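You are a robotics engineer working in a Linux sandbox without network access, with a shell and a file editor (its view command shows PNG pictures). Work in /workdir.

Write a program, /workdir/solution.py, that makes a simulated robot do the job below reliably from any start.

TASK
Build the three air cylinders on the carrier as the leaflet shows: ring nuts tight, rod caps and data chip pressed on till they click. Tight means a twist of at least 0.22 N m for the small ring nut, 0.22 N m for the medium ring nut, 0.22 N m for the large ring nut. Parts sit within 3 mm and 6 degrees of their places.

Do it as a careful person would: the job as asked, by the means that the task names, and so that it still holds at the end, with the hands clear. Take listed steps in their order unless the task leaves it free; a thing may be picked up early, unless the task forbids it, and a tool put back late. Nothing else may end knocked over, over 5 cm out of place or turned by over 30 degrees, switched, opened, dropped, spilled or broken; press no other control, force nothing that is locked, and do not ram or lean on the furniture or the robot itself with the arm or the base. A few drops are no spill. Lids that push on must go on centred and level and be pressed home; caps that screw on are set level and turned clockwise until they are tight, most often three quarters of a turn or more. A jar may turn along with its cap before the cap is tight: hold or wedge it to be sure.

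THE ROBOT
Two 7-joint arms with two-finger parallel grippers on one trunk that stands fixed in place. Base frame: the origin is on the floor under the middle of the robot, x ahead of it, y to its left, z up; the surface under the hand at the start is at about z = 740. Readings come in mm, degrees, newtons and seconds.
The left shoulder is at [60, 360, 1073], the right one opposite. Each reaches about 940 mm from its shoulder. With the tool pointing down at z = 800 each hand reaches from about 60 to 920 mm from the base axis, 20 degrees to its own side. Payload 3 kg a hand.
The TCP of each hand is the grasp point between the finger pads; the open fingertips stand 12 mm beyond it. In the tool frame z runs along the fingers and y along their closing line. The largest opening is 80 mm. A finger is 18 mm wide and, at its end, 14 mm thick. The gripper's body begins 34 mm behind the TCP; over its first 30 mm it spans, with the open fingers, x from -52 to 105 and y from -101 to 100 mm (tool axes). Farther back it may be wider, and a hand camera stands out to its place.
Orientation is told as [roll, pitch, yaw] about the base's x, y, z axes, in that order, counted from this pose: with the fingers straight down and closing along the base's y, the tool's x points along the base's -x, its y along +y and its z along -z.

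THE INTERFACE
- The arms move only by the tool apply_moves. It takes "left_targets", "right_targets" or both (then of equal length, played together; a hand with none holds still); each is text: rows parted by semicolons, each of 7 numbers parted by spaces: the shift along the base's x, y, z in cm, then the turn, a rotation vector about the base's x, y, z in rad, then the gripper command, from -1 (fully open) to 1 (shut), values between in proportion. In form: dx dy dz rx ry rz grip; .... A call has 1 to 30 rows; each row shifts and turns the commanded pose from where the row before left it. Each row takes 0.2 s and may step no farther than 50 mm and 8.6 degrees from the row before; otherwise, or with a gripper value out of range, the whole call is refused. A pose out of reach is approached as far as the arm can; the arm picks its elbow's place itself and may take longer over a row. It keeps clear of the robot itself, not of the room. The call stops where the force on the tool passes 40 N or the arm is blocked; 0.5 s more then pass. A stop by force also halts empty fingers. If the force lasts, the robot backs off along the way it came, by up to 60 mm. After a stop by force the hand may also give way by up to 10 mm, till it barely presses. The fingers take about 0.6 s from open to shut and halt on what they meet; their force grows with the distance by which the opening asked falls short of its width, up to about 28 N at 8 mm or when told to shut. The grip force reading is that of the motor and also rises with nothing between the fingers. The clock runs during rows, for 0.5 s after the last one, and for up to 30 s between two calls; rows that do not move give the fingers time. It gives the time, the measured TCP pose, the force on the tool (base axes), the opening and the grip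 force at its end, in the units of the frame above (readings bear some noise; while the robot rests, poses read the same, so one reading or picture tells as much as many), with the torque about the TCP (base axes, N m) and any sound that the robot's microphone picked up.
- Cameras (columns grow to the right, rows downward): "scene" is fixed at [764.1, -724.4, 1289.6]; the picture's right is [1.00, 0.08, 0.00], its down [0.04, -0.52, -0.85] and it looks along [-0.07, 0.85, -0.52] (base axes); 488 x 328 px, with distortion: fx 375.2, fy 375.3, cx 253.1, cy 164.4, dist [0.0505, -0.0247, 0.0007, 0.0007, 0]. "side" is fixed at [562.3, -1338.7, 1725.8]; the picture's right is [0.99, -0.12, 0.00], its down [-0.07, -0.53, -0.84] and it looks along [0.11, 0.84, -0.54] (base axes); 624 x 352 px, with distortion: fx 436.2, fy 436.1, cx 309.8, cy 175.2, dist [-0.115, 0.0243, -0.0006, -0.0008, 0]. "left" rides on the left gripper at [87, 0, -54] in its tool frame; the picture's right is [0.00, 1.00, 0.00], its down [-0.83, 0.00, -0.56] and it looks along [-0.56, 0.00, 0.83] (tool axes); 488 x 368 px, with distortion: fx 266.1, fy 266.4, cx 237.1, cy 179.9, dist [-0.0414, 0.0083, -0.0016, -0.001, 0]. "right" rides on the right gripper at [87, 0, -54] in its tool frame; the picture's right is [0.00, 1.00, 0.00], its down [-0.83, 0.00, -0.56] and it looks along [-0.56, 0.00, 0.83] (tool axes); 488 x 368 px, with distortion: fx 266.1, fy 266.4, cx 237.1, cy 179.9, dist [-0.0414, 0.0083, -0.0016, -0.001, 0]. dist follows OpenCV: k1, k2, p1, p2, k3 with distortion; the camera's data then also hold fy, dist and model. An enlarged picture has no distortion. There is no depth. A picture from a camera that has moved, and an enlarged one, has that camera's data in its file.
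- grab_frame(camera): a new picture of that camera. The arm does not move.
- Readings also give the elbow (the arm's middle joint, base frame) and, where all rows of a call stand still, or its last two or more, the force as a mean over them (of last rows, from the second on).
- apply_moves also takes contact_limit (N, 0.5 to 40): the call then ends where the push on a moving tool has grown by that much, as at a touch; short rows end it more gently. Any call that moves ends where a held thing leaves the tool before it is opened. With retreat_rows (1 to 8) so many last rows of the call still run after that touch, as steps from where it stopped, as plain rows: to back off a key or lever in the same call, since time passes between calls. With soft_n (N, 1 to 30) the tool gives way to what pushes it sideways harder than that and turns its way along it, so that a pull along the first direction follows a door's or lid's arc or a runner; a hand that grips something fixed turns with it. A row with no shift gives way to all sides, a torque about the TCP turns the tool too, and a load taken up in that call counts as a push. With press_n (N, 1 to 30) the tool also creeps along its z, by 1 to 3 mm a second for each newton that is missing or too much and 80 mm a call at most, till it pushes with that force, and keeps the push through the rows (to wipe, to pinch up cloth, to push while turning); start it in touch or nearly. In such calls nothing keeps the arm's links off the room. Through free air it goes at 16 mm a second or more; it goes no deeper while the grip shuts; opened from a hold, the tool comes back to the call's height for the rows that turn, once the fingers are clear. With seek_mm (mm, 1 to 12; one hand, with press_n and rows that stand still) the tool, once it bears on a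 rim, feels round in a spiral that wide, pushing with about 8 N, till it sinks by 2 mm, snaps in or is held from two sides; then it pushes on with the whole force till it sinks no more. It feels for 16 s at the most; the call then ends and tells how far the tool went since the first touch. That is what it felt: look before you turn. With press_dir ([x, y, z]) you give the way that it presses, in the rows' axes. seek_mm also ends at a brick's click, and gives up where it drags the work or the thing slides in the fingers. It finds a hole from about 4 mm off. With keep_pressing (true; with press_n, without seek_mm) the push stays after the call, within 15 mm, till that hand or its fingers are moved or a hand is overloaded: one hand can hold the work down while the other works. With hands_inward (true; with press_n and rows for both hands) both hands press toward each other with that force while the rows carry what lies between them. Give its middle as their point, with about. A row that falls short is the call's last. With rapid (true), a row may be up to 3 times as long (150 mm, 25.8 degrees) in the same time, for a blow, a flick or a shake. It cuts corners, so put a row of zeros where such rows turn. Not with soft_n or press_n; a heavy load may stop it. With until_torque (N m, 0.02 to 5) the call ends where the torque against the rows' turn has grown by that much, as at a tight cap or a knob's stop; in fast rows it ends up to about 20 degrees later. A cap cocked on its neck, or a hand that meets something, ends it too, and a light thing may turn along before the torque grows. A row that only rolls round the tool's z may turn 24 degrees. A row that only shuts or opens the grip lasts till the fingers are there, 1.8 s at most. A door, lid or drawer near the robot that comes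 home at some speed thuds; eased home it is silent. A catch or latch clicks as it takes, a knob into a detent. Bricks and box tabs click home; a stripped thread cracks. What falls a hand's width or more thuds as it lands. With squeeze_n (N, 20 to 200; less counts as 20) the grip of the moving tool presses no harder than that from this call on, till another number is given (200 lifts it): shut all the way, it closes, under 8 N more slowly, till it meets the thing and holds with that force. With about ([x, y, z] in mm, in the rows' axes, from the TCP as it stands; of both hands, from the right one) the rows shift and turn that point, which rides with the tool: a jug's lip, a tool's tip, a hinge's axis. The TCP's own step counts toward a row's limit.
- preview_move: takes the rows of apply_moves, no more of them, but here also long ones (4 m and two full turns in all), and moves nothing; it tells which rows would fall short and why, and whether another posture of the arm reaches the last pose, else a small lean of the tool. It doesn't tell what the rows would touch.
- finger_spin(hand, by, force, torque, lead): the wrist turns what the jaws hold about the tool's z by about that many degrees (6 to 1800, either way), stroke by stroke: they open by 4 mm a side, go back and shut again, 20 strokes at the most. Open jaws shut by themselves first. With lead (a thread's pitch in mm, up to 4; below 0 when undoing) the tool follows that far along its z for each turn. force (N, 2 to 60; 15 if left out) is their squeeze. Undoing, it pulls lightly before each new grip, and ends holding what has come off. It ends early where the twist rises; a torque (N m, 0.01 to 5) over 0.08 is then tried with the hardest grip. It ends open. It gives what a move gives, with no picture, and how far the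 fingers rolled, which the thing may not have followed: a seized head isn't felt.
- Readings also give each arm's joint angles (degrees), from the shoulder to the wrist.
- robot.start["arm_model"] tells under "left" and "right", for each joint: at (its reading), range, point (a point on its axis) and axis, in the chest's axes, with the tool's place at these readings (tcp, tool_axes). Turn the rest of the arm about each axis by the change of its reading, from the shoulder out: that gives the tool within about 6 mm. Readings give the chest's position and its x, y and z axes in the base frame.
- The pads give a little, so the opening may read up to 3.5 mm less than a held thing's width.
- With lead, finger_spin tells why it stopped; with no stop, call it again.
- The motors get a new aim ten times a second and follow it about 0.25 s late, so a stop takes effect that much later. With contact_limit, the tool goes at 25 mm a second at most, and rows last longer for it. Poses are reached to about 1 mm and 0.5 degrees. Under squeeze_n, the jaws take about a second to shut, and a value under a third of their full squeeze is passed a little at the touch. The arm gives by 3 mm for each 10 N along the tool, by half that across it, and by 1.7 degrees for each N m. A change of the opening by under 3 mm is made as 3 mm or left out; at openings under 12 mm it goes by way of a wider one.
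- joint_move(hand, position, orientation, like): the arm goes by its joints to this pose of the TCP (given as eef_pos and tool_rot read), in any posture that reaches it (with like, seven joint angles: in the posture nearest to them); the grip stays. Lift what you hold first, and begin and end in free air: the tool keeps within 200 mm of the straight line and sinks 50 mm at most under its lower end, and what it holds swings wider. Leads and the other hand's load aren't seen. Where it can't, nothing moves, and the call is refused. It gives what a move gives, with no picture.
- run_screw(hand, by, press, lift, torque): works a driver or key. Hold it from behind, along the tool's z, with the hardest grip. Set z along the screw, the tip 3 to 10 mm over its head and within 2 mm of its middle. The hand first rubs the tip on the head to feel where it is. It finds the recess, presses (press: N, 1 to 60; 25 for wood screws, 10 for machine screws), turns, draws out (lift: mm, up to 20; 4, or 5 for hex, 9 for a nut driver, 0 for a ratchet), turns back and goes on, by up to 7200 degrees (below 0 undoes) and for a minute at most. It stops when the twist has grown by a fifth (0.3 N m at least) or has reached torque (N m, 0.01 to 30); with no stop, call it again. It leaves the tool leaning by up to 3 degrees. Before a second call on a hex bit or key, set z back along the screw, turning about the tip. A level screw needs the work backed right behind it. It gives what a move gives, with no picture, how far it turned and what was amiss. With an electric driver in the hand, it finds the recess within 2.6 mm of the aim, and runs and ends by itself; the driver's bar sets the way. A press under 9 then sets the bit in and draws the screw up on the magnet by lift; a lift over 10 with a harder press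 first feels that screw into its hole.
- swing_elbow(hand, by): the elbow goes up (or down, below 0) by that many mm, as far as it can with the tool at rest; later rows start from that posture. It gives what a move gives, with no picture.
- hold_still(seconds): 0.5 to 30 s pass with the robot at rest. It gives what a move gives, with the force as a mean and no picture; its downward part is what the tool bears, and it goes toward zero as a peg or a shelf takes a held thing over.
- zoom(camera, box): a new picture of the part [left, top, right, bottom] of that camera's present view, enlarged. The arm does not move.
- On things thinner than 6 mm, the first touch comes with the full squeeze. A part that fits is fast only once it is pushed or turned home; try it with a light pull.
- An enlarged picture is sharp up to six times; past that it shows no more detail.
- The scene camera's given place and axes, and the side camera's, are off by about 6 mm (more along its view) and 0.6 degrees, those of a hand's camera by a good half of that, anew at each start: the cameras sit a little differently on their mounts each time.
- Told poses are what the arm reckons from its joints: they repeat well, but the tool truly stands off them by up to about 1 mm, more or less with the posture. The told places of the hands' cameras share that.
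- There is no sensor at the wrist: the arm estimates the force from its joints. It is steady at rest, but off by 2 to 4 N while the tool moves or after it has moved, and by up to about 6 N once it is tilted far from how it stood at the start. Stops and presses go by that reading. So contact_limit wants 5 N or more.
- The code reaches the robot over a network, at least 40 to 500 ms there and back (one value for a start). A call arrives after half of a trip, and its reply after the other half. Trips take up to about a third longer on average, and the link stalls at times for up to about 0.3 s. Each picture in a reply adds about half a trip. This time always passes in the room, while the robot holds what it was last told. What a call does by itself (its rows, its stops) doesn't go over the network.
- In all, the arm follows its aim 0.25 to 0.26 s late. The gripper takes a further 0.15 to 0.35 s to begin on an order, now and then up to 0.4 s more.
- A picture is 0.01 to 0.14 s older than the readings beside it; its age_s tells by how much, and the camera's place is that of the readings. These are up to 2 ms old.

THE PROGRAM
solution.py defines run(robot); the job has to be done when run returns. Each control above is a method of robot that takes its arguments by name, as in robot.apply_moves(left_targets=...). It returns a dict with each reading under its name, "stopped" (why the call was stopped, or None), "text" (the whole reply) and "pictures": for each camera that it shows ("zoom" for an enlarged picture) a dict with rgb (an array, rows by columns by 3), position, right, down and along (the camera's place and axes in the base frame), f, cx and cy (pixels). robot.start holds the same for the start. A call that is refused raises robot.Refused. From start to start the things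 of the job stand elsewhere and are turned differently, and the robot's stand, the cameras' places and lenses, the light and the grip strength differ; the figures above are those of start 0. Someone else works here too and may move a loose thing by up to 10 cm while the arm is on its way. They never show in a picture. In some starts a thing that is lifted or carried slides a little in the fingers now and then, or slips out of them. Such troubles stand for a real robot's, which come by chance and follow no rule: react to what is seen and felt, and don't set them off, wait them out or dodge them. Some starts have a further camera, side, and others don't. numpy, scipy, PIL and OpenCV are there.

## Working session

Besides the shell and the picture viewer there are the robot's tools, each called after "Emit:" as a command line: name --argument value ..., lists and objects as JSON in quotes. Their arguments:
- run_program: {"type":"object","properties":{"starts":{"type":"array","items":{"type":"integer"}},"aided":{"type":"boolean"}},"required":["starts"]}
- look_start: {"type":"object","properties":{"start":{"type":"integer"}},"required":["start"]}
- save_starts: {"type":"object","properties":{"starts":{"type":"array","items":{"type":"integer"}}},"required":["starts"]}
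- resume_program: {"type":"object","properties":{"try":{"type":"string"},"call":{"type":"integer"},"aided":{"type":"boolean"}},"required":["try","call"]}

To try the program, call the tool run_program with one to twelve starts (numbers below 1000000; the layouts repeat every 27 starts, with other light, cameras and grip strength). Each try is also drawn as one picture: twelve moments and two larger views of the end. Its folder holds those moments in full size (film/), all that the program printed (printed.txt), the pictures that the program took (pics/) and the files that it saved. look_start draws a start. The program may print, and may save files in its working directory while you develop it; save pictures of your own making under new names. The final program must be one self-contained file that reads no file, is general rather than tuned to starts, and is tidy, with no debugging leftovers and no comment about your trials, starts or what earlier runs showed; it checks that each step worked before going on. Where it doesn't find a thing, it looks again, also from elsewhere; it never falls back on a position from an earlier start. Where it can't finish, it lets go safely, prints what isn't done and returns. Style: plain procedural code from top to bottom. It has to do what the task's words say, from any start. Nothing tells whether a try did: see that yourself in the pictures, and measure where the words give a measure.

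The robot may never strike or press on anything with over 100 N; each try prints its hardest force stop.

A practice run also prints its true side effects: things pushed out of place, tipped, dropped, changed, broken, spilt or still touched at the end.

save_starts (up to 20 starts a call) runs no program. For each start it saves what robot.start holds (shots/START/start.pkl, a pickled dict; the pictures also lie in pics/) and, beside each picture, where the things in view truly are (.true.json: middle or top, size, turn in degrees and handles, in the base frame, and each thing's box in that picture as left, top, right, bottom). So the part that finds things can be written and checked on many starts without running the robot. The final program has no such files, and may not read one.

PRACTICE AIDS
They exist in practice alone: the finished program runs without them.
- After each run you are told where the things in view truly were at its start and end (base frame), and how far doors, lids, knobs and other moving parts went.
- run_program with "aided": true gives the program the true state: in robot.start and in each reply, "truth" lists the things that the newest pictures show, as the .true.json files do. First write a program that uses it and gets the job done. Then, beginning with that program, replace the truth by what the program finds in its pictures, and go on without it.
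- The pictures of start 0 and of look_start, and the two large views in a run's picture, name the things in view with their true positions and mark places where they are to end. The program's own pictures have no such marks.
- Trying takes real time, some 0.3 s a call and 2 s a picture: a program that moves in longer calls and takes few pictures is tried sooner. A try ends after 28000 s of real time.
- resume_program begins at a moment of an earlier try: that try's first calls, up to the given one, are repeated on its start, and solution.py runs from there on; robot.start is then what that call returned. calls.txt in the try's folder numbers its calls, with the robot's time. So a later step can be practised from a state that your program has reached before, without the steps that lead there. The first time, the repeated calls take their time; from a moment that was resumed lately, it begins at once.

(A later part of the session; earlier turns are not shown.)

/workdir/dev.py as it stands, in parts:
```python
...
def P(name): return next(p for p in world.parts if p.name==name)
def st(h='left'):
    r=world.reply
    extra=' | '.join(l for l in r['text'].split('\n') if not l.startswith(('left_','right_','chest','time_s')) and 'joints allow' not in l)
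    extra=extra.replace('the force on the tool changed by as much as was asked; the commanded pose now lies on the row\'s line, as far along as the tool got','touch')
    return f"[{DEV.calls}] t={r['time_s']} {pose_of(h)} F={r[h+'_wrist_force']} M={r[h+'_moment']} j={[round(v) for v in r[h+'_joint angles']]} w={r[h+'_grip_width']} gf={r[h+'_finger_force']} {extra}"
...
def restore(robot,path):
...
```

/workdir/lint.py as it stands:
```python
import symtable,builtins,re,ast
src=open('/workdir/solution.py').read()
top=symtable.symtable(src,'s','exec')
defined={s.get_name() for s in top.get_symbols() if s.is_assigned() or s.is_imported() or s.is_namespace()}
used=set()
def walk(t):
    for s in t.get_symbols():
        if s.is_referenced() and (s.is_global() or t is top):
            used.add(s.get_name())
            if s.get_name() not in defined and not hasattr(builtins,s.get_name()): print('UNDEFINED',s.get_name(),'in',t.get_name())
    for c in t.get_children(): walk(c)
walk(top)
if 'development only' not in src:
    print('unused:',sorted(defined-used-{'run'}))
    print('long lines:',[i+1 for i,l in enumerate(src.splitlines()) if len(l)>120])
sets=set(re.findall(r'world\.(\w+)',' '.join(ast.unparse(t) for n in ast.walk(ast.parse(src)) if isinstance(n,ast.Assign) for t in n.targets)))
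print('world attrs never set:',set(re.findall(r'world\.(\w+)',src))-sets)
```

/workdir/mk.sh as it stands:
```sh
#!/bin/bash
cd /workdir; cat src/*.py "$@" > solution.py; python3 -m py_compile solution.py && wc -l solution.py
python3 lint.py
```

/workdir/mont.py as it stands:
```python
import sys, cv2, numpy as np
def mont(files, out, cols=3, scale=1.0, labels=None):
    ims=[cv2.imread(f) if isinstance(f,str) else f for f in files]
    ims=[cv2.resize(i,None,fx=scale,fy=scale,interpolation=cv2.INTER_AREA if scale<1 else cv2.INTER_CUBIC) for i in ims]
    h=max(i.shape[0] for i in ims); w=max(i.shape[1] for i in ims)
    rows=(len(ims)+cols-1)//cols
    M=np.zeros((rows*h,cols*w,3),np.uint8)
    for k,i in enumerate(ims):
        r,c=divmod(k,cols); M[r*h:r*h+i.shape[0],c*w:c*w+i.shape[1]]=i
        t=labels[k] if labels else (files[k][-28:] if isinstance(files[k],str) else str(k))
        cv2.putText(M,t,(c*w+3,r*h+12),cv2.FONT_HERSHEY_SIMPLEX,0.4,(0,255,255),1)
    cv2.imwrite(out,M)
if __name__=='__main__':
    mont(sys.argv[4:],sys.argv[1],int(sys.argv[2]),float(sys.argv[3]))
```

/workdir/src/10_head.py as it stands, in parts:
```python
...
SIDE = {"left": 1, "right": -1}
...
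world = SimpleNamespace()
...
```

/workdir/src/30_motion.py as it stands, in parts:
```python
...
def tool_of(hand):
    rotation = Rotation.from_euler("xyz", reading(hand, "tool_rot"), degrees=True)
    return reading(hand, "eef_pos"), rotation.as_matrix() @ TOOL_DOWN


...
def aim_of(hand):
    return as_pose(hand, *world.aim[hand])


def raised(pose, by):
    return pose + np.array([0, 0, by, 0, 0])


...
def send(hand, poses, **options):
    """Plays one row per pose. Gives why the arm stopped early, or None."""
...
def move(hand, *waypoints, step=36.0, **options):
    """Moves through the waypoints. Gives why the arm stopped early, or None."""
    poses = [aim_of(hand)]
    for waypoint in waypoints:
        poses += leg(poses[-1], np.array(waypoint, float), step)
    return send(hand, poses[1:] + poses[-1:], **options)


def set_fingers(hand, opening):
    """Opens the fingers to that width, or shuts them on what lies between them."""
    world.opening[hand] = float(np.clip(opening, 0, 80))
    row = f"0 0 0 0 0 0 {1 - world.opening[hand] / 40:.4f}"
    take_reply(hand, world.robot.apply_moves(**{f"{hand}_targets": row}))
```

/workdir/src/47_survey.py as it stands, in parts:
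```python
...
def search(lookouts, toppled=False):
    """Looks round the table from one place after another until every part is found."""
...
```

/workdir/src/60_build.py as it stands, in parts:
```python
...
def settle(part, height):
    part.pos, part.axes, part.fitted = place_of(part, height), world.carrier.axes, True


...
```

```bash
cd /workdir && cat > spins.py <<'E'
import re,sys,glob
for d in sys.argv[1:]:
  for f in sorted(glob.glob(f'runs/{d}_start*/log.txt'),key=lambda f:int(f.split('start')[1].split('/')[0])):
    out=[];last=None;cur=None
    for l in open(f):
        if l.startswith('LINED') : cur=l.split()[1][0] if 'nut' in l else None
        if cur and l.startswith('LOW'): last=l
        if l.startswith('SPIN'):
            if last:
                p=re.search(r't=\S+ \[([^\]]*)\]',last)[1].split(); out.append(f"\n    {cur} gf={re.search(r'gf=(\S+)',last)[1]} z={p[2]}"); last=None
            p=re.search(r't=\S+ \[([^\]]*)\]',l)[1].split()
            a=re.search(r'SPIN \(([^)]*)\)',l)[1].replace(' ','')
            out.append(f" |{a} r{re.search(r'rolled: (\S+)',l)[1][:-2]} s{re.search(r'strokes: (\d+)',l)[1]} z{float(p[2])-800:.1f}{' T' if 'twist' in l else ''}")
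    print(f.split('/')[1],''.join(out))
E
python3 spins.py 018 028; ls runs/028_start19/fits | sed -n 100,125p | tr '\n' ' '
```

```text
018_start0 
    s gf=27.8 z=830. |1254,0.34 r1072 s8 z26.4 T |150,0.34 r27 s2 z26.8 T
    m gf=28.1 z=830.4 |1254,0.34 r1082 s8 z26.5 T |150,0.34 r23 s2 z26.7 T
    l gf=28.0 z=830. |1254,0.34 r1082 s8 z26.1 T |150,0.34 r2 s2 z26.3 T
018_start1 
    s gf=28.1 z=830.9 |1254,0.34 r1079 s8 z26.7 T |150,0.34 r150 s6 z28.2 |150,0.34 r2 s2 z29.6 T
    m gf=28.1 z=831.1 |1254,0.34 r1082 s8 z27.4 T |150,0.34 r8 s2 z27.5 T
    l gf=28.2 z=830.3 |1254,0.34 r1082 s8 z27.5 T |150,0.34 r2 s2 z27.9 T
018_start5 
    s gf=40.9 z=830.7 |1254,0.34 r1072 s8 z28.0 T |150,0.34 r2 s2 z28.1 T
    m gf=41.2 z=831.7 |1254,0.34 r1082 s8 z26.9 T |150,0.34 r20 s2 z27.2 T
    l gf=40.9 z=831.4 |1254,0.34 r1082 s8 z28.7 T |150,0.34 r2 s2 z29.0 T
018_start6 
018_start7 
    s gf=43.1 z=830.6 |1254,0.34 r1100 s8 z28.5 T |150,0.34 r21 s2 z28.9 T
    m gf=42.7 z=830.6 |1254,0.34 r1082 s8 z26.5 T |150,0.34 r3 s2 z26.9 T
    l gf=42.9 z=830.6 |1254,0.34 r1082 s8 z26.0 T |150,0.34 r1 s2 z26.1 T
018_start8 
    s gf=45.2 z=830.3 |1254,0.34 r1072 s8 z27.4 T |150,0.34 r11 s2 z27.7 T
    m gf=45.3 z=829.7 |1254,0.34 r1082 s8 z26.6 T |150,0.34 r9 s2 z26.8 T
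    l gf=45.1 z=830.1 |1254,0.34 r1082 s8 z26.3 T |150,0.34 r2 s2 z26.6 T
018_start9 
    s gf=41.7 z=829.8 |1254,0.34 r1100 s8 z26.8 T |150,0.34 r55 s2 z27.4 T |150,0.34 r28 s2 z27.9 T
    m gf=42.1 z=829.9 |1254,0.34 r950 s6 z27.8 |150,0.34 r150 s3 z27.8 |150,0.34 r12 s2 z27.7 T
    l gf=41.2 z=829.9 |1254,0.34 r1082 s8 z25.2 T |150,0.34 r1 s2 z25.2 T
018_start10 
    s gf=29.9 z=831.1 |1254,0.34 r1100 s8 z27.8 T |150,0.34 r11 s2 z28.2 T
    m gf=29.8 z=831. |1254,0.34 r1130 s7 z28.4 |150,0.34 r17 s2 z28.5 T
018_start11 
018_start12 
    s gf=29.0 z=832.1 |1254,0.34 r1120 s7 z28.8 |150,0.34 r2 s2 z28.6 T
    m gf=28.8 z=830.9 |1254,0.34 r1082 s8 z27.4 T |150,0.34 r20 s2 z27.7 T
    l gf=27.8 z=829.9 |1254,0.34 r1082 s8 z26.7 T |150,0.34 r2 s2 z27.2 T
018_start13 
    s gf=40.8 z=829.8 |1254,0.34 r1093 s8 z28.0 T |150,0.34 r28 s2 z28.3 T
    m gf=41.4 z=830. |1254,0.34 r1082 s8 z25.6 T |150,0.34 r23 s2 z25.9 T
    l gf=40.9 z=830.5 |1254,0.34 r1082 s8 z26.6 T |150,0.34 r2 s2 z26.7 T
018_start14 
028_start2 
    s gf=19.6 z=830.3 |1254,0.34 r1072 s8 z27.5 T |150,0.34 r27 s2 z28.1 T
    m gf=20.0 z=830.4 |1254,0.34 r1082 s8 z27.7 T |150,0.34 r2 s2 z27.7 T
    l gf=19.7 z=830. |1254,0.34 r1088 s8 z26.4 T |150,0.34 r2 s2 z26.2 T
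028_start3 
    s gf=40.9 z=831.2 |1254,0.34 r1120 s7 z27.1 |150,0.34 r2 s2 z27.1 T
    m gf=40.7 z=830.6 |1254,0.34 r1088 s8 z28.0 T |150,0.34 r21 s2 z28.4 T
028_start4 
    s gf=41.2 z=830.3 |1254,0.34 r1072 s8 z25.6 T |150,0.34 r2 s2 z25.6 T
    m gf=42.0 z=830.2 |1254,0.34 r1083 s8 z26.4 T |150,0.34 r2 s2 z26.9 T
    l gf=41.7 z=830.8 |1254,0.34 r1083 s8 z28.0 T |150,0.34 r2 s2 z28.1 T
028_start15 
    s gf=22.7 z=828.8 |1254,0.34 r1072 s8 z24.9 T |150,0.34 r11 s2 z25.2 T
    m gf=23.6 z=830.1 |1254,0.34 r1083 s8 z27.8 T |150,0.34 r11 s2 z28.3 T
028_start16 
    s gf=36.5 z=829.8 |1254,0.34 r1073 s8 z27.9 T |150,0.34 r11 s2 z28.5 T
    m gf=37.6 z=830.6 |1254,0.34 r1082 s8 z29.7 T |150,0.34 r23 s2 z30.1 T
    l gf=36.5 z=830.2 |1254,0.34 r1083 s8 z27.3 T |150,0.34 r2 s2 z27.4 T
028_start17 
    s gf=34.9 z=831.9 |1254,0.34 r1072 s8 z28.0 T |150,0.34 r11 s2 z28.1 T
    m gf=34.6 z=829.7 |1254,0.34 r1082 s8 z26.0 T |150,0.34 r2 s2 z26.2 T
    l gf=34.8 z=829.2 |1254,0.34 r1082 s8 z25.6 T |150,0.34 r2 s2 z25.6 T
028_start18 
    s gf=35.2 z=830.9 |1254,0.34 r1100 s8 z27.6 T |150,0.34 r11 s2 z28.0 T
028_start19 
    s gf=26.9 z=831.7 |1254,0.34 r1120 s7 z29.5 |150,0.34 r150 s4 z30.3 |150,0.34 r150 s3 z30.3 |150,0.3 r59 s2 z30.9 T |150,0.3 r108 s3 z28.5
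028_start20 
    s gf=27.3 z=830.9 |1254,0.34 r1120 s7 z24.9 |150,0.34 r150 s4 z26.3 |150,0.34 r150 s3 z27.1 |150,0.3 r38 s2 z27.5 T
028_start21 
028_start22 
    s gf=20.8 z=832.4 |1254,0.34 r1072 s8 z31.3 T |150,0.34 r28 s2 z31.7 T
    m gf=20.5 z=831.2 |1254,0.34 r1082 s8 z30.0 T |150,0.34 r2 s2 z30.1 T
    l gf=20.7 z=829.8 |1254,0.34 r1082 s8 z26.3 T |150,0.34 r2 s2 z26.4 T
028_start23 
    s gf=38.9 z=831. |1254,0.34 r1093 s8 z29.1 T |150,0.34 r55 s2 z29.6 T |150,0.34 r55 s2 z30.2 T |150,0.3 r28 s2 z30.6 T
    m gf=39.2 z=830.2 |1254,0.34 r1103 s8 z27.8 T |150,0.34 r1 s2 z27.9 T
093.jpg 093.pkl 094.jpg 095.jpg 096.jpg 097.jpg 098.jpg 099.jpg 100.jpg 101.jpg 102.jpg 103.jpg 104.jpg 104.pkl 105.jpg 105.pkl 106.jpg 106.pkl 107.jpg 107.pkl 108.jpg 108.pkl 109.jpg 109.pkl 110.jpg 110.pkl 
```

```bash
cd /workdir && python3 mont.py /tmp/m.png 3 1.25 runs/028_start19/fits/099.jpg runs/028_start19/fits/10[0-4].jpg; grep -n '' runs/028_start19/calls.txt | sed -n 374,388p
```

```text
374:374 598.5 s apply_moves
375:375 602.1 s apply_moves
376:376 604.4 s apply_moves
377:377 672.1 s finger_spin
378:378 672.3 s zoom
379:379 708.4 s finger_spin
380:380 708.5 s zoom
381:381 741.6 s finger_spin
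382:382 741.8 s zoom
383:383 766.9 s finger_spin
384:384 767.1 s zoom
385:385 798.8 s finger_spin
386:386 799.0 s zoom
387:387 799.2 s grab_frame
388:388 801.0 s apply_moves
```

View /tmp/m.png

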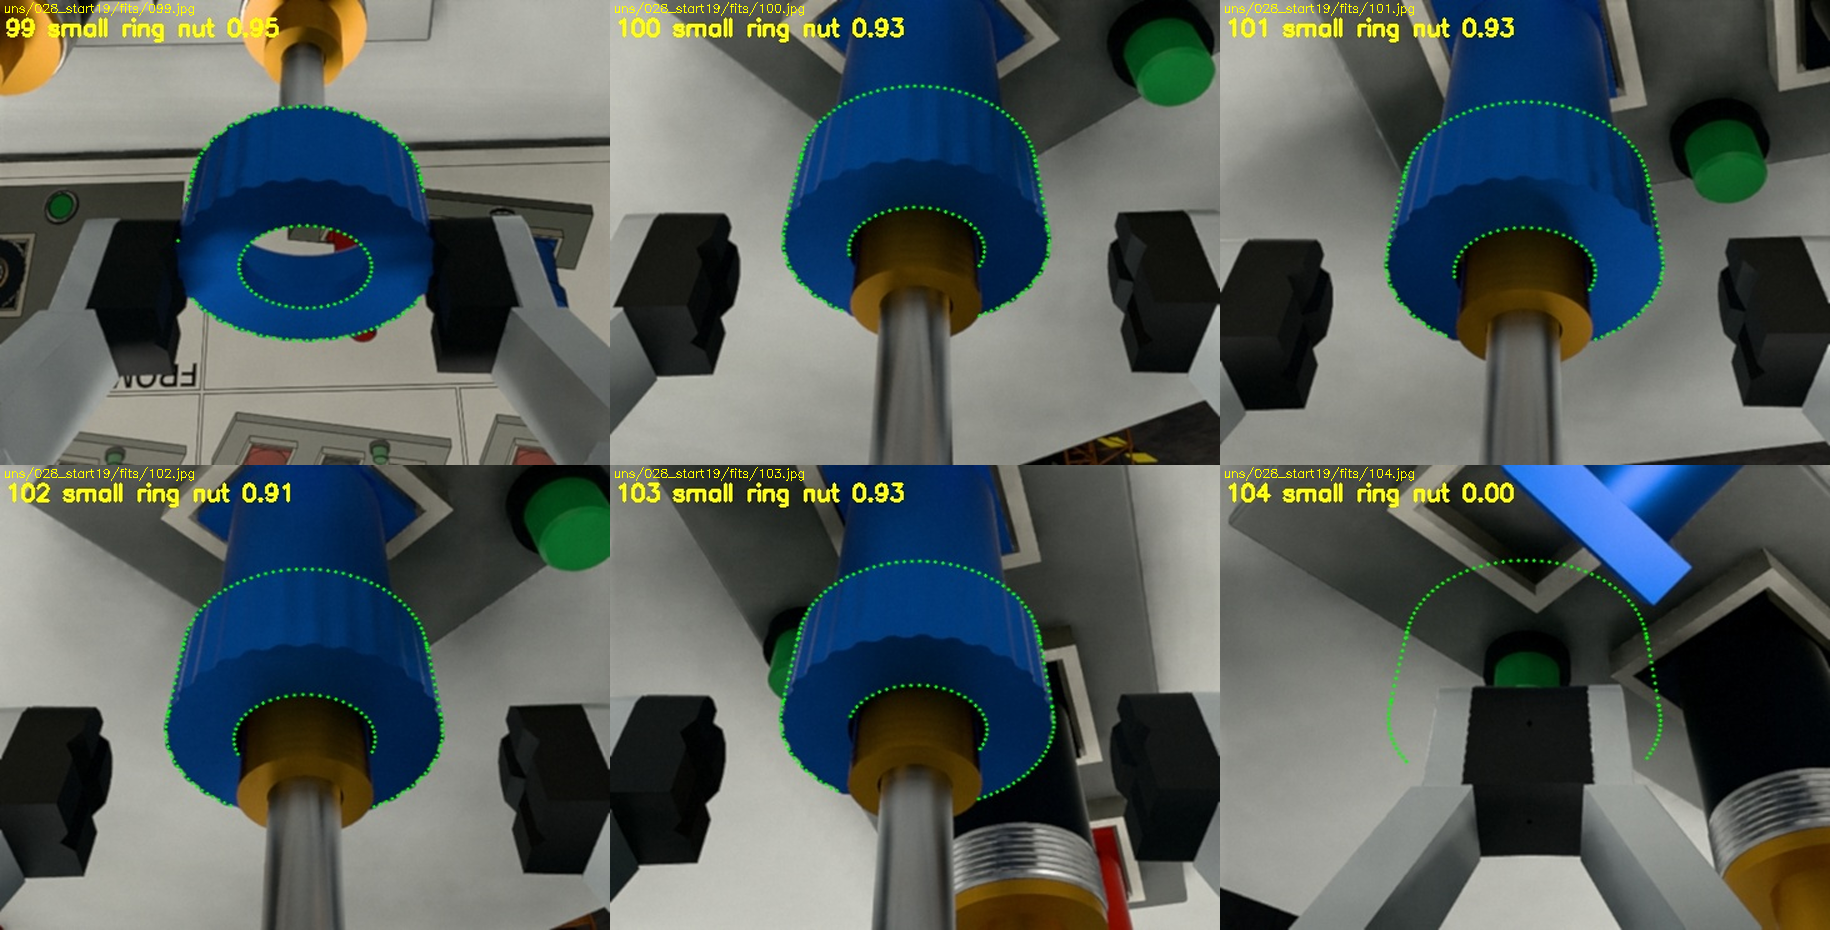

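```bash
cd /workdir && cat > x11.py <<'E'
def nut_truth():
    T={t['name']:t for t in world.robot.grab_frame(camera='left').get('truth',[])}
    return ' '.join(f"{n}:{T[n]['centre']} y{T[n]['yaw']} t{T[n]['tilt']}" for n in ('small ring nut','small barrel') if n in T)
def job(robot):
    restore(robot,'028_start19/state_large_guide_bush.pkl')
    world.aim={h:tool_of(h) for h in SIDE}; world.yaw['left']=-220.; world.opening['left']=60.
    part=P('small ring nut'); settle(part,65)
    print(st(),nut_truth())
    for z in (830,826.5):
        p=np.array([*part.pos[:2],z,-60,0]); move('left',p); move('left',raised(p,0)+[0,0,0,-10,0]); print('at',st())
        set_fingers('left',0); print('shut',st(),nut_truth())
        for i in range(12):
            send('left',[aim_of('left')+[0,0,0,-3,0]]*1); print(i,st(),nut_truth())
        set_fingers('left',52); print('open',st(),nut_truth())
E
./mk.sh dev.py xd.py x11.py
```

```text
1727 solution.py
world attrs never set: set()
```

Emit:
resume_program --try "028_start19" --call 377 --aided true

```text
start 19: the program ran to its end; ended at 719 s after 62 calls; force stops 0; side effects: none; picture: runs/029_start19/film.png
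truly, at the start (base frame, mm): small barrel middle [809.0, 366.0, 771.0], turned -101.0 degrees; small piston middle [640.0, 60.0, 788.0], turned -60.0 degrees; small spring middle [767.0, 519.0, 757.0], turned -59.0 degrees; small guide bush middle [595.0, 434.0, 751.0], turned -105.0 degrees; medium barrel middle [786.0, -76.0, 771.0], turned -81.0 degrees; medium piston middle [624.0, 278.0, 788.0], turned -104.0 degrees; medium spring middle [677.0, -154.0, 757.0], turned -67.0 degrees; medium guide bush middle [732.0, 421.0, 751.0], turned -102.0 degrees; large barrel middle [695.0, -70.0, 771.0], turned -72.0 degrees; large piston middle [682.0, 352.0, 788.0], turned -81.0 degrees; large spring middle [578.0, -145.0, 757.0], turned -57.0 degrees; large guide bush middle [797.0, 451.0, 751.0], turned -81.0 degrees; small ring nut middle [853.0, -130.0, 748.0], turned -114.0 degrees; small rod cap middle [621.0, -208.0, 748.0], turned -91.0 degrees; medium ring nut middle [566.0, 512.0, 748.0], turned -110.0 degrees; medium rod cap middle [803.0, -219.0, 748.0], turned -122.0 degrees
truly, at the end (base frame, mm): small barrel middle [765.0, 240.0, 783.0], turned -91.0 degrees; small piston middle [765.0, 241.0, 810.0], turned -34.0 degrees; small spring middle [765.0, 242.0, 791.0], turned -42.0 degrees; small guide bush middle [765.0, 240.0, 819.0], turned -83.0 degrees; medium barrel middle [765.0, 159.0, 783.0], turned 0.0 degrees; medium piston middle [765.0, 159.0, 810.0], turned -97.0 degrees; medium spring middle [764.0, 158.0, 791.0], turned -25.0 degrees; medium guide bush middle [765.0, 158.0, 819.0], turned -107.0 degrees; large barrel middle [766.0, 67.0, 783.0], turned -90.0 degrees; large piston middle [766.0, 67.0, 810.0], turned -81.0 degrees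; large spring middle [765.0, 67.0, 791.0], turned -14.0 degrees; large guide bush middle [766.0, 67.0, 819.0], turned -88.0 degrees; small ring nut middle [765.0, 240.0, 813.0], turned -93.0 degrees; small rod cap middle [621.0, -208.0, 748.0], turned -91.0 degrees; medium ring nut middle [566.0, 512.0, 748.0], turned -110.0 degrees; medium rod cap middle [803.0, -219.0, 748.0], turned -122.0 degrees
cpu 2
```

```bash
cd /workdir && sed -e 's/j=\[[^]]*\]//' -e 's/small //g' runs/029_start19/log.txt | cut -c1-230
```

```text
[344] t=672.1 [ 763.7  239.2  829.3 -220.4    0.5] F=[-0.2, 0.4, 2.0] M=[0.01, 0.04, -0.08]  w=61.0 gf=0.0 fingers rolled: 1120.0 | strokes: 7 ring nut:[765.0, 240.0, 813.0] y-87.0 t0 barrel:[765.0, 240.0, 783.0] y-91.0 t0
at [348] t=681.0 [764.4 239.8 828.9 -69.9  -0.1] F=[-0.8, 0.0, 1.0] M=[0.19, -0.08, -0.04]  w=61.0 gf=0.2 
shut [349] t=682.7 [764.5 239.9 828.9 -69.9  -0.1] F=[-0.7, 0.2, 1.1] M=[0.14, -0.07, -0.02]  w=39.7 gf=27.1  ring nut:[765.0, 240.0, 813.0] y-87.0 t0 barrel:[765.0, 240.0, 783.0] y-90.0 t0
0 [351] t=683.8 [764.7 240.1 828.9 -72.3  -0.1] F=[-0.7, 0.6, 1.0] M=[0.03, -0.3, 0.36]  w=39.7 gf=26.2  ring nut:[765.0, 240.0, 813.0] y-87.0 t0 barrel:[765.0, 240.0, 783.0] y-91.0 t0
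1 [353] t=684.9 [764.6 240.  829.  -75.2  -0.2] F=[1.3, 2.6, 1.4] M=[-0.03, -0.26, 0.41]  w=39.7 gf=27.1  ring nut:[765.0, 240.0, 813.0] y-88.0 t0 barrel:[765.0, 240.0, 783.0] y-91.0 t0
2 [355] t=686.0 [764.6 239.9 829.  -78.   -0.2] F=[0.5, 0.0, 0.9] M=[-0.03, -0.04, 0.42]  w=40.0 gf=26.8  ring nut:[765.0, 240.0, 813.0] y-91.0 t0 barrel:[765.0, 240.0, 783.0] y-91.0 t0
3 [357] t=687.1 [764.6 240.1 829.  -80.8  -0.2] F=[-0.1, -0.4, 0.3] M=[0.03, -0.02, 0.37]  w=40.2 gf=27.1  ring nut:[765.0, 240.0, 813.0] y-91.0 t0 barrel:[765.0, 240.0, 783.0] y-91.0 t0
4 [359] t=688.2 [764.7 239.4 829.  -84.3   0.1] F=[0.8, -1.1, 0.7] M=[0.03, 0.0, 0.19]  w=40.5 gf=26.6  ring nut:[765.0, 240.0, 813.0] y-92.0 t0 barrel:[765.0, 240.0, 783.0] y-91.0 t0
5 [361] t=689.4 [764.7 240.3 829.  -87.4  -0.1] F=[3.2, -0.8, 0.5] M=[0.08, -0.11, 0.26]  w=40.8 gf=27.5  ring nut:[765.0, 240.0, 813.0] y-92.0 t0 barrel:[765.0, 240.0, 783.0] y-91.0 t0
6 [363] t=690.5 [764.6 239.8 829.1 -90.4  -0.2] F=[1.9, 0.0, 0.5] M=[-0.09, 0.04, 0.1]  w=40.8 gf=27.1  ring nut:[765.0, 240.0, 813.0] y-92.0 t0 barrel:[765.0, 240.0, 783.0] y-91.0 t0
7 [365] t=691.5 [764.8 239.8 829.1 -93.3  -0.2] F=[1.1, -0.5, -0.9] M=[-0.07, 0.09, 0.0]  w=40.8 gf=27.7  ring nut:[765.0, 240.0, 813.0] y-92.0 t0 barrel:[765.0, 240.0, 783.0] y-91.0 t0
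8 [367] t=692.6 [764.6 239.5 829.  -96.5  -0.1] F=[0.9, -0.3, -0.7] M=[-0.01, 0.08, -0.07]  w=40.5 gf=27.3  ring nut:[765.0, 240.0, 813.0] y-92.0 t0 barrel:[765.0, 240.0, 783.0] y-91.0 t0
9 [369] t=693.7 [764.6 240.  829.1 -99.8  -0.1] F=[1.6, 1.3, 0.8] M=[-0.08, -0.17, 0.01]  w=40.5 gf=26.4  ring nut:[765.0, 240.0, 813.0] y-92.0 t0 barrel:[765.0, 240.0, 783.0] y-91.0 t0
10 [371] t=694.8 [ 764.3  239.4  829.1 -102.9   -0.2] F=[0.7, -0.1, 2.0] M=[0.05, -0.04, 0.08]  w=40.2 gf=26.8  ring nut:[765.0, 240.0, 813.0] y-92.0 t0 barrel:[765.0, 240.0, 783.0] y-91.0 t0
11 [373] t=695.9 [ 764.3  239.2  829.1 -105.8   -0.2] F=[0.3, -1.0, 0.7] M=[0.14, -0.13, 0.06]  w=39.7 gf=26.8  ring nut:[765.0, 240.0, 813.0] y-92.0 t0 barrel:[765.0, 240.0, 783.0] y-91.0 t0
open [375] t=697.4 [ 764.3  239.3  829.1 -105.8   -0.1] F=[0.2, -0.6, 0.6] M=[0.13, -0.16, -0.12]  w=51.8 gf=0.1  ring nut:[765.0, 240.0, 813.0] y-92.0 t0 barrel:[765.0, 240.0, 783.0] y-91.0 t0
at [378] t=702.1 [764.3 239.6 825.9 -70.1  -0.2] F=[-0.7, -0.3, -2.4] M=[0.07, -0.28, -0.07]  w=51.8 gf=0.1 
shut [379] t=703.9 [764.4 239.7 826.1 -70.1  -0.2] F=[-0.4, -0.3, -2.3] M=[0.06, -0.25, -0.06]  w=40.8 gf=26.8  ring nut:[765.0, 240.0, 813.0] y-91.0 t0 barrel:[765.0, 240.0, 783.0] y-90.0 t0
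0 [381] t=705.0 [764.8 239.7 826.1 -72.8  -0.2] F=[0.2, -0.5, -0.5] M=[0.16, -0.11, -0.03]  w=40.5 gf=26.6  ring nut:[765.0, 240.0, 813.0] y-92.0 t0 barrel:[765.0, 240.0, 783.0] y-91.0 t0
1 [383] t=706.1 [764.8 239.7 826.1 -75.9  -0.3] F=[0.2, -1.2, -0.6] M=[0.26, -0.08, -0.11]  w=40.2 gf=26.0  ring nut:[765.0, 240.0, 813.0] y-92.0 t0 barrel:[765.0, 240.0, 783.0] y-91.0 t0
2 [385] t=707.2 [764.9 239.8 826.1 -77.9  -0.3] F=[0.4, -0.2, -1.2] M=[0.2, -0.02, 0.31]  w=40.2 gf=25.4  ring nut:[765.0, 240.0, 813.0] y-92.0 t0 barrel:[765.0, 240.0, 783.0] y-91.0 t0
3 [387] t=708.3 [764.8 239.8 826.1 -80.8  -0.3] F=[1.8, 2.0, -1.3] M=[0.25, -0.02, 0.44]  w=40.5 gf=26.3  ring nut:[765.0, 240.0, 813.0] y-93.0 t0 barrel:[765.0, 240.0, 783.0] y-91.0 t0
4 [389] t=709.4 [764.8 239.2 826.2 -84.1  -0.4] F=[-0.5, 0.8, -1.2] M=[-0.09, -0.02, 0.35]  w=40.8 gf=26.8  ring nut:[765.0, 240.0, 813.0] y-93.0 t0 barrel:[765.0, 240.0, 783.0] y-91.0 t0
5 [391] t=710.4 [764.7 239.8 826.2 -87.   -0.3] F=[-0.9, 0.5, -0.7] M=[0.01, -0.24, 0.37]  w=41.0 gf=27.0  ring nut:[765.0, 240.0, 813.0] y-93.0 t0 barrel:[765.0, 240.0, 783.0] y-91.0 t0
6 [393] t=711.6 [764.9 239.8 826.2 -90.5  -0.1] F=[-0.6, 0.2, 0.3] M=[0.06, -0.32, 0.16]  w=41.3 gf=27.3  ring nut:[765.0, 240.0, 813.0] y-93.0 t0 barrel:[765.0, 240.0, 783.0] y-91.0 t0
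7 [395] t=712.7 [764.9 239.6 826.2 -93.3  -0.1] F=[-0.8, -0.8, 0.5] M=[0.06, -0.38, 0.16]  w=41.3 gf=26.8  ring nut:[765.0, 240.0, 813.0] y-93.0 t0 barrel:[765.0, 240.0, 783.0] y-91.0 t0
8 [397] t=713.8 [764.7 239.6 826.2 -96.7  -0.1] F=[0.7, 1.0, 0.3] M=[-0.32, -0.34, -0.06]  w=41.3 gf=26.4  ring nut:[765.0, 240.0, 813.0] y-93.0 t0 barrel:[765.0, 240.0, 783.0] y-91.0 t0
9 [399] t=714.9 [764.5 240.4 826.4 -99.4  -0.1] F=[-0.4, 0.9, 1.1] M=[-0.1, -0.37, -0.01]  w=41.0 gf=27.0  ring nut:[765.0, 240.0, 813.0] y-93.0 t0 barrel:[765.0, 240.0, 783.0] y-91.0 t0
10 [401] t=716.0 [ 764.7  239.5  826.5 -102.8    0.2] F=[1.2, 0.1, 0.8] M=[-0.05, -0.24, 0.09]  w=40.8 gf=27.0  ring nut:[765.0, 240.0, 813.0] y-93.0 t0 barrel:[765.0, 240.0, 783.0] y-91.0 t0
11 [403] t=717.1 [ 764.7  239.3  826.5 -105.9   -0. ] F=[0.1, 0.0, 1.1] M=[-0.16, 0.01, -0.2]  w=40.2 gf=25.4  ring nut:[765.0, 240.0, 813.0] y-93.0 t0 barrel:[765.0, 240.0, 783.0] y-91.0 t0
open [405] t=718.4 [ 764.7  239.4  826.4 -105.8    0.1] F=[-0.2, 0.2, 1.1] M=[-0.16, 0.01, -0.21]  w=52.4 gf=0.1  ring nut:[765.0, 240.0, 813.0] y-93.0 t0 barrel:[765.0, 240.0, 783.0] y-91.0 t0
```

```bash
cd /workdir && for f in runs/018_start*/log.txt runs/028_start*/log.txt; do if grep -q 'left the tool\|slipped' $f; then echo "=== $f"; grep -B4 -A4 'slipped out' $f | grep -v '   fit\|== state' | sed -e 's/F=.*w=/w=/' | cut -c1-220; grep 'FOUND' $f; fi; done
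```

```text
=== runs/018_start12/log.txt
PICKED left large guide bush [ 3.65  0.07 24.93] [267] t=506.4 [845.9 465.  780.3   7.4  12. ] w=23.9 gf=29.2 
!  [268] stopped in row 6 (left hand): the held thing left the tool; the commanded pose is now the measured one []
the large guide bush slipped out of the fingers; looking for it
!!! LOST large guide bush [784.7  467.18 763.35] [268] t=509.1 [783.1 466.9 788.5   7.4  12. ] w=49.6 gf=0.0 stopped in row 6 (left hand): the held thing left the tool; the commanded pose is now the measured one
   T {'name': 'large guide bush', 'centre': [796.0, 464.0, 751.0], 'size': [47.0, 47.0, 22.0], 'yaw': -124.0, 'tilt': 0, 'foot_top_z': [740.0, 762.0]}
FOUND [797.58 464.18 740.19]
=== runs/018_start14/log.txt
PICKED left small piston [ 0.42 -0.23 88.72] [119] t=165.1 [616.4 -90.1 843.6 -39.   -0.1] w=9.2 gf=38.4 
!  [120] stopped in row 6 (left hand): the held thing left the tool; the commanded pose is now the measured one []
the small piston slipped out of the fingers; looking for it
!!! LOST small piston [617.51 -85.42 844.68] [120] t=167.4 [618.1 -85.6 933.4 -38.4  -0.1] w=79.9 gf=0.1 stopped in row 6 (left hand): the held thing left the tool; the commanded pose is now the measured one
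   T {'name': 'small piston', 'centre': [682.0, -60.0, 749.0], 'size': [24.0, 24.0, 96.0], 'yaw': -66.0, 'tilt': 95, 'foot_top_z': [731.0, 767.0]}
FOUND [663.68 326.42 740.06]
=== runs/018_start5/log.txt
PICKED left large piston [-0.51  1.02 89.76] [170] t=246.2 [696.2 377.5 845.1   1.6  -0. ] w=15.4 gf=41.8 
!  [171] stopped in row 5 (left hand): the held thing left the tool; the commanded pose is now the measured one []
the large piston slipped out of the fingers; looking for it
!!! LOST large piston [696.9  378.34 872.64] [171] t=247.8 [696.1 377.3 962.4   1.5   0.2] w=50.0 gf=0.0 stopped in row 5 (left hand): the held thing left the tool; the commanded pose is now the measured one
   T {'name': 'large piston', 'centre': [697.0, 372.0, 788.0], 'size': [39.0, 39.0, 96.0], 'yaw': -121.0, 'tilt': 0, 'foot_top_z': [740.0, 836.0]}
FOUND [614.32 126.49 741.16]
FOUND [698.01 371.14 741.16]
=== runs/028_start16/log.txt
PICKED left large guide bush room 30 [ 0.04 -0.2  23.77] [379] t=694.4 [756.5 373.8 778.5  41.1  -0. ] w=24.3 gf=36.8 
!  [380] stopped in row 4 (left hand): the held thing left the tool; the commanded pose is now the measured one []
the large guide bush slipped out of the fingers; looking for it
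!!! LOST large guide bush [757.01 374.12 838.63] [380] t=696.8 [756.9 374.3 862.4  41.1  -0. ] w=30.4 gf=0.0 stopped in row 4 (left hand): the held thing left the tool; the commanded pose is now the measured one
   T {'name': 'large guide bush', 'centre': [754.0, 380.0, 751.0], 'size': [47.0, 47.0, 22.0], 'yaw': -119.0, 'tilt': 0, 'foot_top_z': [740.0, 762.0]}
!!! FOUND large guide bush [753.58 380.34 750.92] [-0. -0.  1.]
=== runs/028_start17/log.txt
PICKED left medium barrel room 17 [22.9 -0.1 49.1] [117] t=140.9 [864.     9.5  808.6  -23.55  32.  ] w=39.3 gf=35.2 
!  [119] stopped in row 22 (left hand): the held thing left the tool; the commanded pose is now the measured one []
the medium barrel slipped out of the fingers; looking for it
!!! LOST medium barrel [609.05 134.18 798.49] [119] t=146.3 [608.6 138.4 852.5 -82.5  29.5] w=79.9 gf=0.0 stopped in row 22 (left hand): the held thing left the tool; the commanded pose is now the measured one
   T {'name': 'medium barrel', 'centre': [612.0, 210.0, 771.0], 'size': [42.0, 42.0, 62.0], 'yaw': -162.0, 'tilt': 0, 'foot_top_z': [740.0, 802.0]}
!!! FOUND medium barrel [611.76 211.64 770.85] [-0. -0.  1.]
=== runs/028_start21/log.txt
PICKED left large guide bush room 30 [ 0.15 -0.08 23.76] [329] t=490.7 [790.1 376.3 778.1  25.4   0.1] w=24.4 gf=42.5 
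!  [330] stopped in row 11 (left hand): the held thing left the tool; the commanded pose is now the measured one ['heard: thud']
the large guide bush slipped out of the fingers; looking for it
!!! LOST large guide bush [779.52 231.5  890.14] [330] t=494.0 [779.6 231.6 913.9  13.8   0.1] w=30.4 gf=0.0 heard: thud | stopped in row 11 (left hand): the held thing left the tool; the commanded pose is now the measur
   T {'name': 'large guide bush', 'centre': [780.0, 305.0, 757.0], 'size': [47.0, 47.0, 22.0], 'yaw': -139.0, 'tilt': 23, 'foot_top_z': [734.0, 781.0]}
=== runs/028_start22/log.txt
PICKED left small piston room 29 [ 0.39  0.21 87.94] [156] t=259.4 [550.  -25.1 842.7 -38.4   0. ] w=9.6 gf=20.9 
!  [157] stopped in row 12 (left hand): the held thing left the tool; the commanded pose is now the measured one ['heard: thud']
the small piston slipped out of the fingers; looking for it
!!! LOST small piston [668.39 121.51 844.76] [157] t=263.0 [669.  121.1 932.7 -17.2  -0.2] w=49.6 gf=0.0 heard: thud | stopped in row 12 (left hand): the held thing left the tool; the commanded pose is now the measured o
   T {'name': 'small piston', 'centre': [574.0, 66.0, 751.0], 'size': [24.0, 24.0, 96.0], 'yaw': -75.0, 'tilt': 92, 'foot_top_z': [733.0, 768.0]}
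!!! FOUND small piston [573.11  65.29 749.36] [-0.97 -0.24 -0.09]
=== runs/028_start23/log.txt
!  [343] stopped in row 5 (left hand): the held thing left the tool; the commanded pose is now the measured one []
PICKED left small ring nut room 30 [ 0.49  0.13 35.97] [344] t=508.1 [688.6 -73.7 775.7 -34.3   0.4] w=29.9 gf=0.1 stopped in row 5 (left hand): the held thing left the tool; the commanded pose is now the measured one
the small ring nut slipped out of the fingers; looking for it
!!! LOST small ring nut [764.04 241.63 870.33] [345] t=513.3 [763.9 241.5 906.3  -0.2   1. ] w=52.2 gf=0.0 
   T {'name': 'small ring nut', 'centre': [690.0, -74.0, 748.0], 'size': [42.0, 42.0, 16.0], 'yaw': -80.0, 'tilt': 0, 'foot_top_z': [740.0, 756.0]}
!!! FOUND small ring nut [689.41 -73.46 747.7 ] [ 0. -0.  1.]
=== runs/028_start3/log.txt
PICKED right medium barrel room 20 [11.06  0.34 52.81] [112] t=201.7 [802.1 -48.4 807.8  30.7  11.9] w=39.2 gf=41.0 
!  [114] stopped in row 18 (right hand): the held thing left the tool; the commanded pose is now the measured one []
the medium barrel slipped out of the fingers; looking for it
!!! LOST medium barrel [605.5   76.37 765.06] [114] t=207.7 [ 470.1  499.1 1019.4    0.    -0.1] w=6.1 gf=0.1 stopped in row 18 (right hand): the held thing left the tool; the commanded pose is now the measured one
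   T {'name': 'medium barrel', 'centre': [610.0, 80.0, 771.0], 'size': [42.0, 42.0, 62.0], 'yaw': -75.0, 'tilt': 0, 'foot_top_z': [740.0, 802.0]}
!!! FOUND medium barrel [610.23  80.97 770.81] [-0.  0.  1.]
```

```bash
cd /workdir && grep -B42 -A14 'does not go in' runs/028_start16/log.txt | sed -e 's/j=\[[^]]*\]//' | cut -c1-200
```

```text
   fit 15 medium barrel sup=0.61 pos=[864.45 -13.08 739.93] d=[-0.82 -0.21  0.  ] tilt=[-0. -0.] yaw=-161.8
   fit 16 medium barrel sup=0.63 pos=[863.11 -14.26 739.93] d=[-1.55 -0.68  0.  ] tilt=[ 0. -0.] yaw=-161.8
   fit 17 medium barrel (held) sup=0.60 pos=[861.94 -14.5  755.54] d=[-0.88 -0.44  0.01] tilt=[0.46 0.09] yaw=-162.0
   fit 18 medium barrel (held) sup=0.54 pos=[864.  -12.9 756.3] d=[1.19 1.16 0.77] tilt=[-1.59 -1.17] yaw=-162.8
PICKED right medium barrel room 17 [29.23 -0.02 44.07] [109] t=180.2 [863.3  -13.8  808.4   23.35  31.9 ] F=[-0.5, 0.0, -0.4] M=[0.04, -0.02, -0.04]  w=38.8 gf=36.3 
   fit 19 medium barrel (held) sup=0.60 pos=[ 606.7  -181.38  752.57] d=[-0.1  -0.26 -0.06] tilt=[0.28 0.06] yaw=-107.0
   fit 20 medium barrel (held) sup=0.51 pos=[ 606.22 -176.59  753.49] d=[-0.58  4.53  0.86] tilt=[ 1.06 -2.9 ] yaw=-109.9
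LETGO right tilt 0 wound -60 bend 6 [115] t=195.0 [ 606.7  -178.9   821.3    78.05   32.3 ] F=[-1.5, 1.1, 0.1] M=[0.08, -0.07, 0.02]  w=49.8 gf=0.0 
SET right medium barrel [ 606.86 -180.08  739.92]
   fit 21 medium barrel sup=0.67 pos=[ 606.42 -179.35  739.92] d=[-0.44  0.74 -0.  ] tilt=[ 0. -0.] yaw=-122.8
   fit 22 medium barrel sup=0.67 pos=[ 606.59 -179.67  739.92] d=[ 0.12 -0.38  0.  ] tilt=[ 0. -0.] yaw=-123.5
   fit 23 medium barrel (held) sup=0.70 pos=[ 605.67 -178.37  755.44] d=[-1.02  0.9   0.41] tilt=[ 0.4  -0.43] yaw=-124.7
   fit 24 medium barrel (held) sup=0.74 pos=[ 605.29 -178.16  755.6 ] d=[-1.41  1.12  0.58] tilt=[ 0.58 -0.5 ] yaw=-125.4
PICKED left medium barrel room 30 [ 0.2  -0.31 56.76] [126] t=218.6 [ 606.1 -178.5  812.2  -44.4   -0.2] F=[0.4, -1.0, 0.6] M=[0.09, -0.03, 0.1]  w=38.8 gf=36.5 
   fit 25 medium barrel (held) sup=0.65 pos=[764.85 160.43 771.57] d=[ 0.53 -0.13 -0.17] tilt=[ 0.34 -0.21] yaw=-89.3
   fit 26 medium barrel (held) sup=0.67 pos=[764.81 160.44 771.58] d=[ 0.5  -0.12 -0.16] tilt=[ 0.36 -0.22] yaw=-89.1
LINED medium barrel [-0.4   0.59 24.85] [-0.35 -0.35 56.93] [129] t=227.8 [765.2 160.7 821.7 -10.   -0.4] F=[-0.1, 0.1, 0.4] M=[-0.01, 0.03, 0.04]  w=38.8 gf=37.6 
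CENTRED 20 [0. 0.] [ 0.4   0.29 23.25]
!  [132] stopped in row 6 (left hand): the force on the tool changed by as much as was asked; the commanded pose now li []
LOW 9.0 [ 1.2   0.27 20.25] [132] t=232.3 [766.7 160.4 817.1 -10.   -0.3] F=[-0.5, -0.4, 1.0] M=[0.14, -0.06, -0.01]  w=38.8 gf=36.6 stopped in row 6 (left hand): touch
   fit 27 medium barrel (held) sup=0.67 pos=[764.68 159.62 771.84] d=[-0.29  0.14  0.07] tilt=[0.23 0.11] yaw=-91.1
   fit 28 medium barrel (held) sup=0.67 pos=[764.69 159.58 771.83] d=[-0.28  0.1   0.06] tilt=[0.23 0.15] yaw=-91.5
LINED medium barrel [-0.9   0.04 24.62] [-0.04 -0.26 56.86] [136] t=238.6 [764.5 160.1 821.4  -8.5   0.1] F=[0.2, 0.2, -0.4] M=[-0.06, -0.06, -0.03]  w=38.8 gf=36.7 
CENTRED 20 [0. 0.] [ 0.01 -0.44 24.02]
!  [138] stopped in row 6 (left hand): the force on the tool changed by as much as was asked; the commanded pose now li []
LOW 9.2 [ 0.7  -0.26 20.42] [138] t=241.9 [766.1 159.8 817.2  -8.5   0.1] F=[-0.9, -0.1, 1.1] M=[0.0, -0.23, 0.02]  w=38.8 gf=37.3 stopped in row 6 (left hand): touch
   fit 29 medium barrel (held) sup=0.66 pos=[764.17 159.86 771.35] d=[-0.15  0.09  0.01] tilt=[ 0.8  -0.21] yaw=-89.8
   fit 30 medium barrel (held) sup=0.39 pos=[755.02 160.31 773.65] d=[-9.3   0.54  2.31] tilt=[ 6.39 -0.86] yaw=-89.7
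LINED medium barrel [-1.14  0.38 24.63] [ 0.12 -0.19 56.85] [142] t=248.2 [764.7 160.3 821.4  -9.   -0.2] F=[-1.7, -0.1, -0.4] M=[0.08, -0.35, 0.09]  w=38.8 gf=37.0 
CENTRED 20 [-0.66  0.24] [-1.14  0.38 24.63]
!  [143] stopped in row 8 (left hand): the force on the tool changed by as much as was asked; the commanded pose now li []
LOW 9.1 [ 0.35 -0.07 20.33] [143] t=250.6 [765.9 159.9 817.1  -9.    0.1] F=[-0.6, 0.2, 1.2] M=[-0.11, -0.2, 0.15]  w=38.8 gf=36.9 stopped in row 8 (left hand): touch
!  [145] stopped in row 4 (left hand): the force on the tool changed by as much as was asked; the commanded pose now li []
LOW 9.2 [-1.74 -8.59 20.43] [145] t=269.7 [763.6 151.4 817.2  -5.8   0.3] F=[-1.6, -0.3, 2.0] M=[0.01, -0.02, -0.04]  w=38.4 gf=35.3 stopped in row 4 (left hand): touch
   fit 31 medium barrel (held) sup=0.66 pos=[767.53 160.69 772.56] d=[ 2.47 -0.17  0.41] tilt=[-0.79 -0.8 ] yaw=-88.4
   fit 32 medium barrel (held) sup=0.66 pos=[767.85 160.6  772.46] d=[ 2.79 -0.26  0.31] tilt=[-0.91 -0.74] yaw=-87.6
LINED medium barrel [-0.98 -0.13 24.33] [-2.34  0.02 56.43] [149] t=276.0 [762.5 160.  820.7 -10.4  -0.3] F=[0.7, -0.9, 0.4] M=[0.1, 0.01, 0.05]  w=38.4 gf=35.2 
CENTRED 20 [0.09 0.69] [ 1.22  1.17 22.33]
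!  [152] stopped in row 5 (left hand): the force on the tool changed by as much as was asked; the commanded pose now li []
LOW 9.4 [ 1.22  0.29 20.63] [152] t=280.3 [764.8 160.4 817.  -10.4  -0.4] F=[-0.7, -0.3, 1.2] M=[0.11, -0.15, 0.0]  w=38.4 gf=34.8 stopped in row 5 (left hand): touch
!  [154] stopped in row 4 (left hand): the force on the tool changed by as much as was asked; the commanded pose now li []
LOW 9.0 [-3.47 -6.91 20.23] [154] t=291.8 [760.1 153.2 816.6 -10.3  -0.4] F=[0.4, 0.6, 1.8] M=[-0.14, -0.02, -0.06]  w=38.4 gf=35.1 stopped in row 4 (left hand): touch
the medium barrel does not go in; taking it afresh
   fit 33 medium barrel (held) sup=0.73 pos=[605.62 181.79 753.86] d=[-0.96  0.96  0.08] tilt=[-0.43 -0.51] yaw=-118.6
   fit 34 medium barrel (held) sup=0.73 pos=[605.57 181.79 753.89] d=[-1.01  0.97  0.1 ] tilt=[-0.4 -0.5] yaw=-119.1
LETGO left tilt 0 wound -20 bend 31 [161] t=305.1 [604.8 181.6 825.4 -37.9   0.1] F=[-0.5, 0.9, 0.9] M=[-0.05, 0.01, -0.02]  w=50.2 gf=0.1 
SET left medium barrel [606.08 180.98 739.92]
   fit 35 medium barrel sup=0.80 pos=[607.18 180.81 739.92] d=[ 1.1  -0.17 -0.  ] tilt=[-0. -0.] yaw=-142.8
   fit 36 medium barrel sup=0.82 pos=[607.52 181.   739.93] d=[-0.01 -0.33  0.  ] tilt=[-0. -0.] yaw=-142.8
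   fit 37 medium barrel (held) sup=0.83 pos=[608.18 181.37 754.98] d=[ 0.16  0.07 -0.05] tilt=[-0.08 -0.18] yaw=-142.5
PICKED left medium barrel room 27 [-1.49 -0.46 56.63] [169] t=316.1 [606.7 182.2 811.6 -33.8   0.2] F=[-2.0, 0.2, 0.1] M=[0.01, -0.26, -0.02]  w=38.8 gf=37.1 
   fit 38 medium barrel (held) sup=0.77 pos=[764.61 161.93 771.43] d=[-0.07 -0.05 -0.04] tilt=[ 0.12 -0.06] yaw=-89.8
LINED medium barrel [-0.53  1.58 24.51] [-1.4  -0.49 56.67] [172] t=323.4 [763.3 161.3 821.1  19.1   0.2] F=[0.0, -1.2, 1.4] M=[0.24, -0.09, 0.02]  w=38.8 gf=36.3 
CENTRED 20 [0. 0.] [-0.03  0.38 23.21]
LOW 0.6 [-0.03 -0.32 11.81] [174] t=327.1 [763.8 159.4 808.4  19.1   0.2] F=[-0.3, 0.1, 2.2] M=[-0.07, -0.19, 0.01]  w=38.8 gf=36.3 
LETGO left tilt 0 wound 35 bend 51 [176] t=330.1 [763.8 159.2 830.6  19.1   0.2] F=[-0.7, -0.1, 1.4] M=[0.02, -0.17, 0.02]  w=49.8 gf=0.0 
   fit 39 medium barrel sup=0.82 pos=[765.43 159.81 752.12] d=[-0.07  0.03  0.19] tilt=[ 0. -0.] yaw=0.1
```

```bash
cd /workdir && python3 mont.py /tmp/m.png 3 1.25 runs/028_start16/fits/0{15,17,21,23,25,35}.jpg
```

```text
(no output)
```

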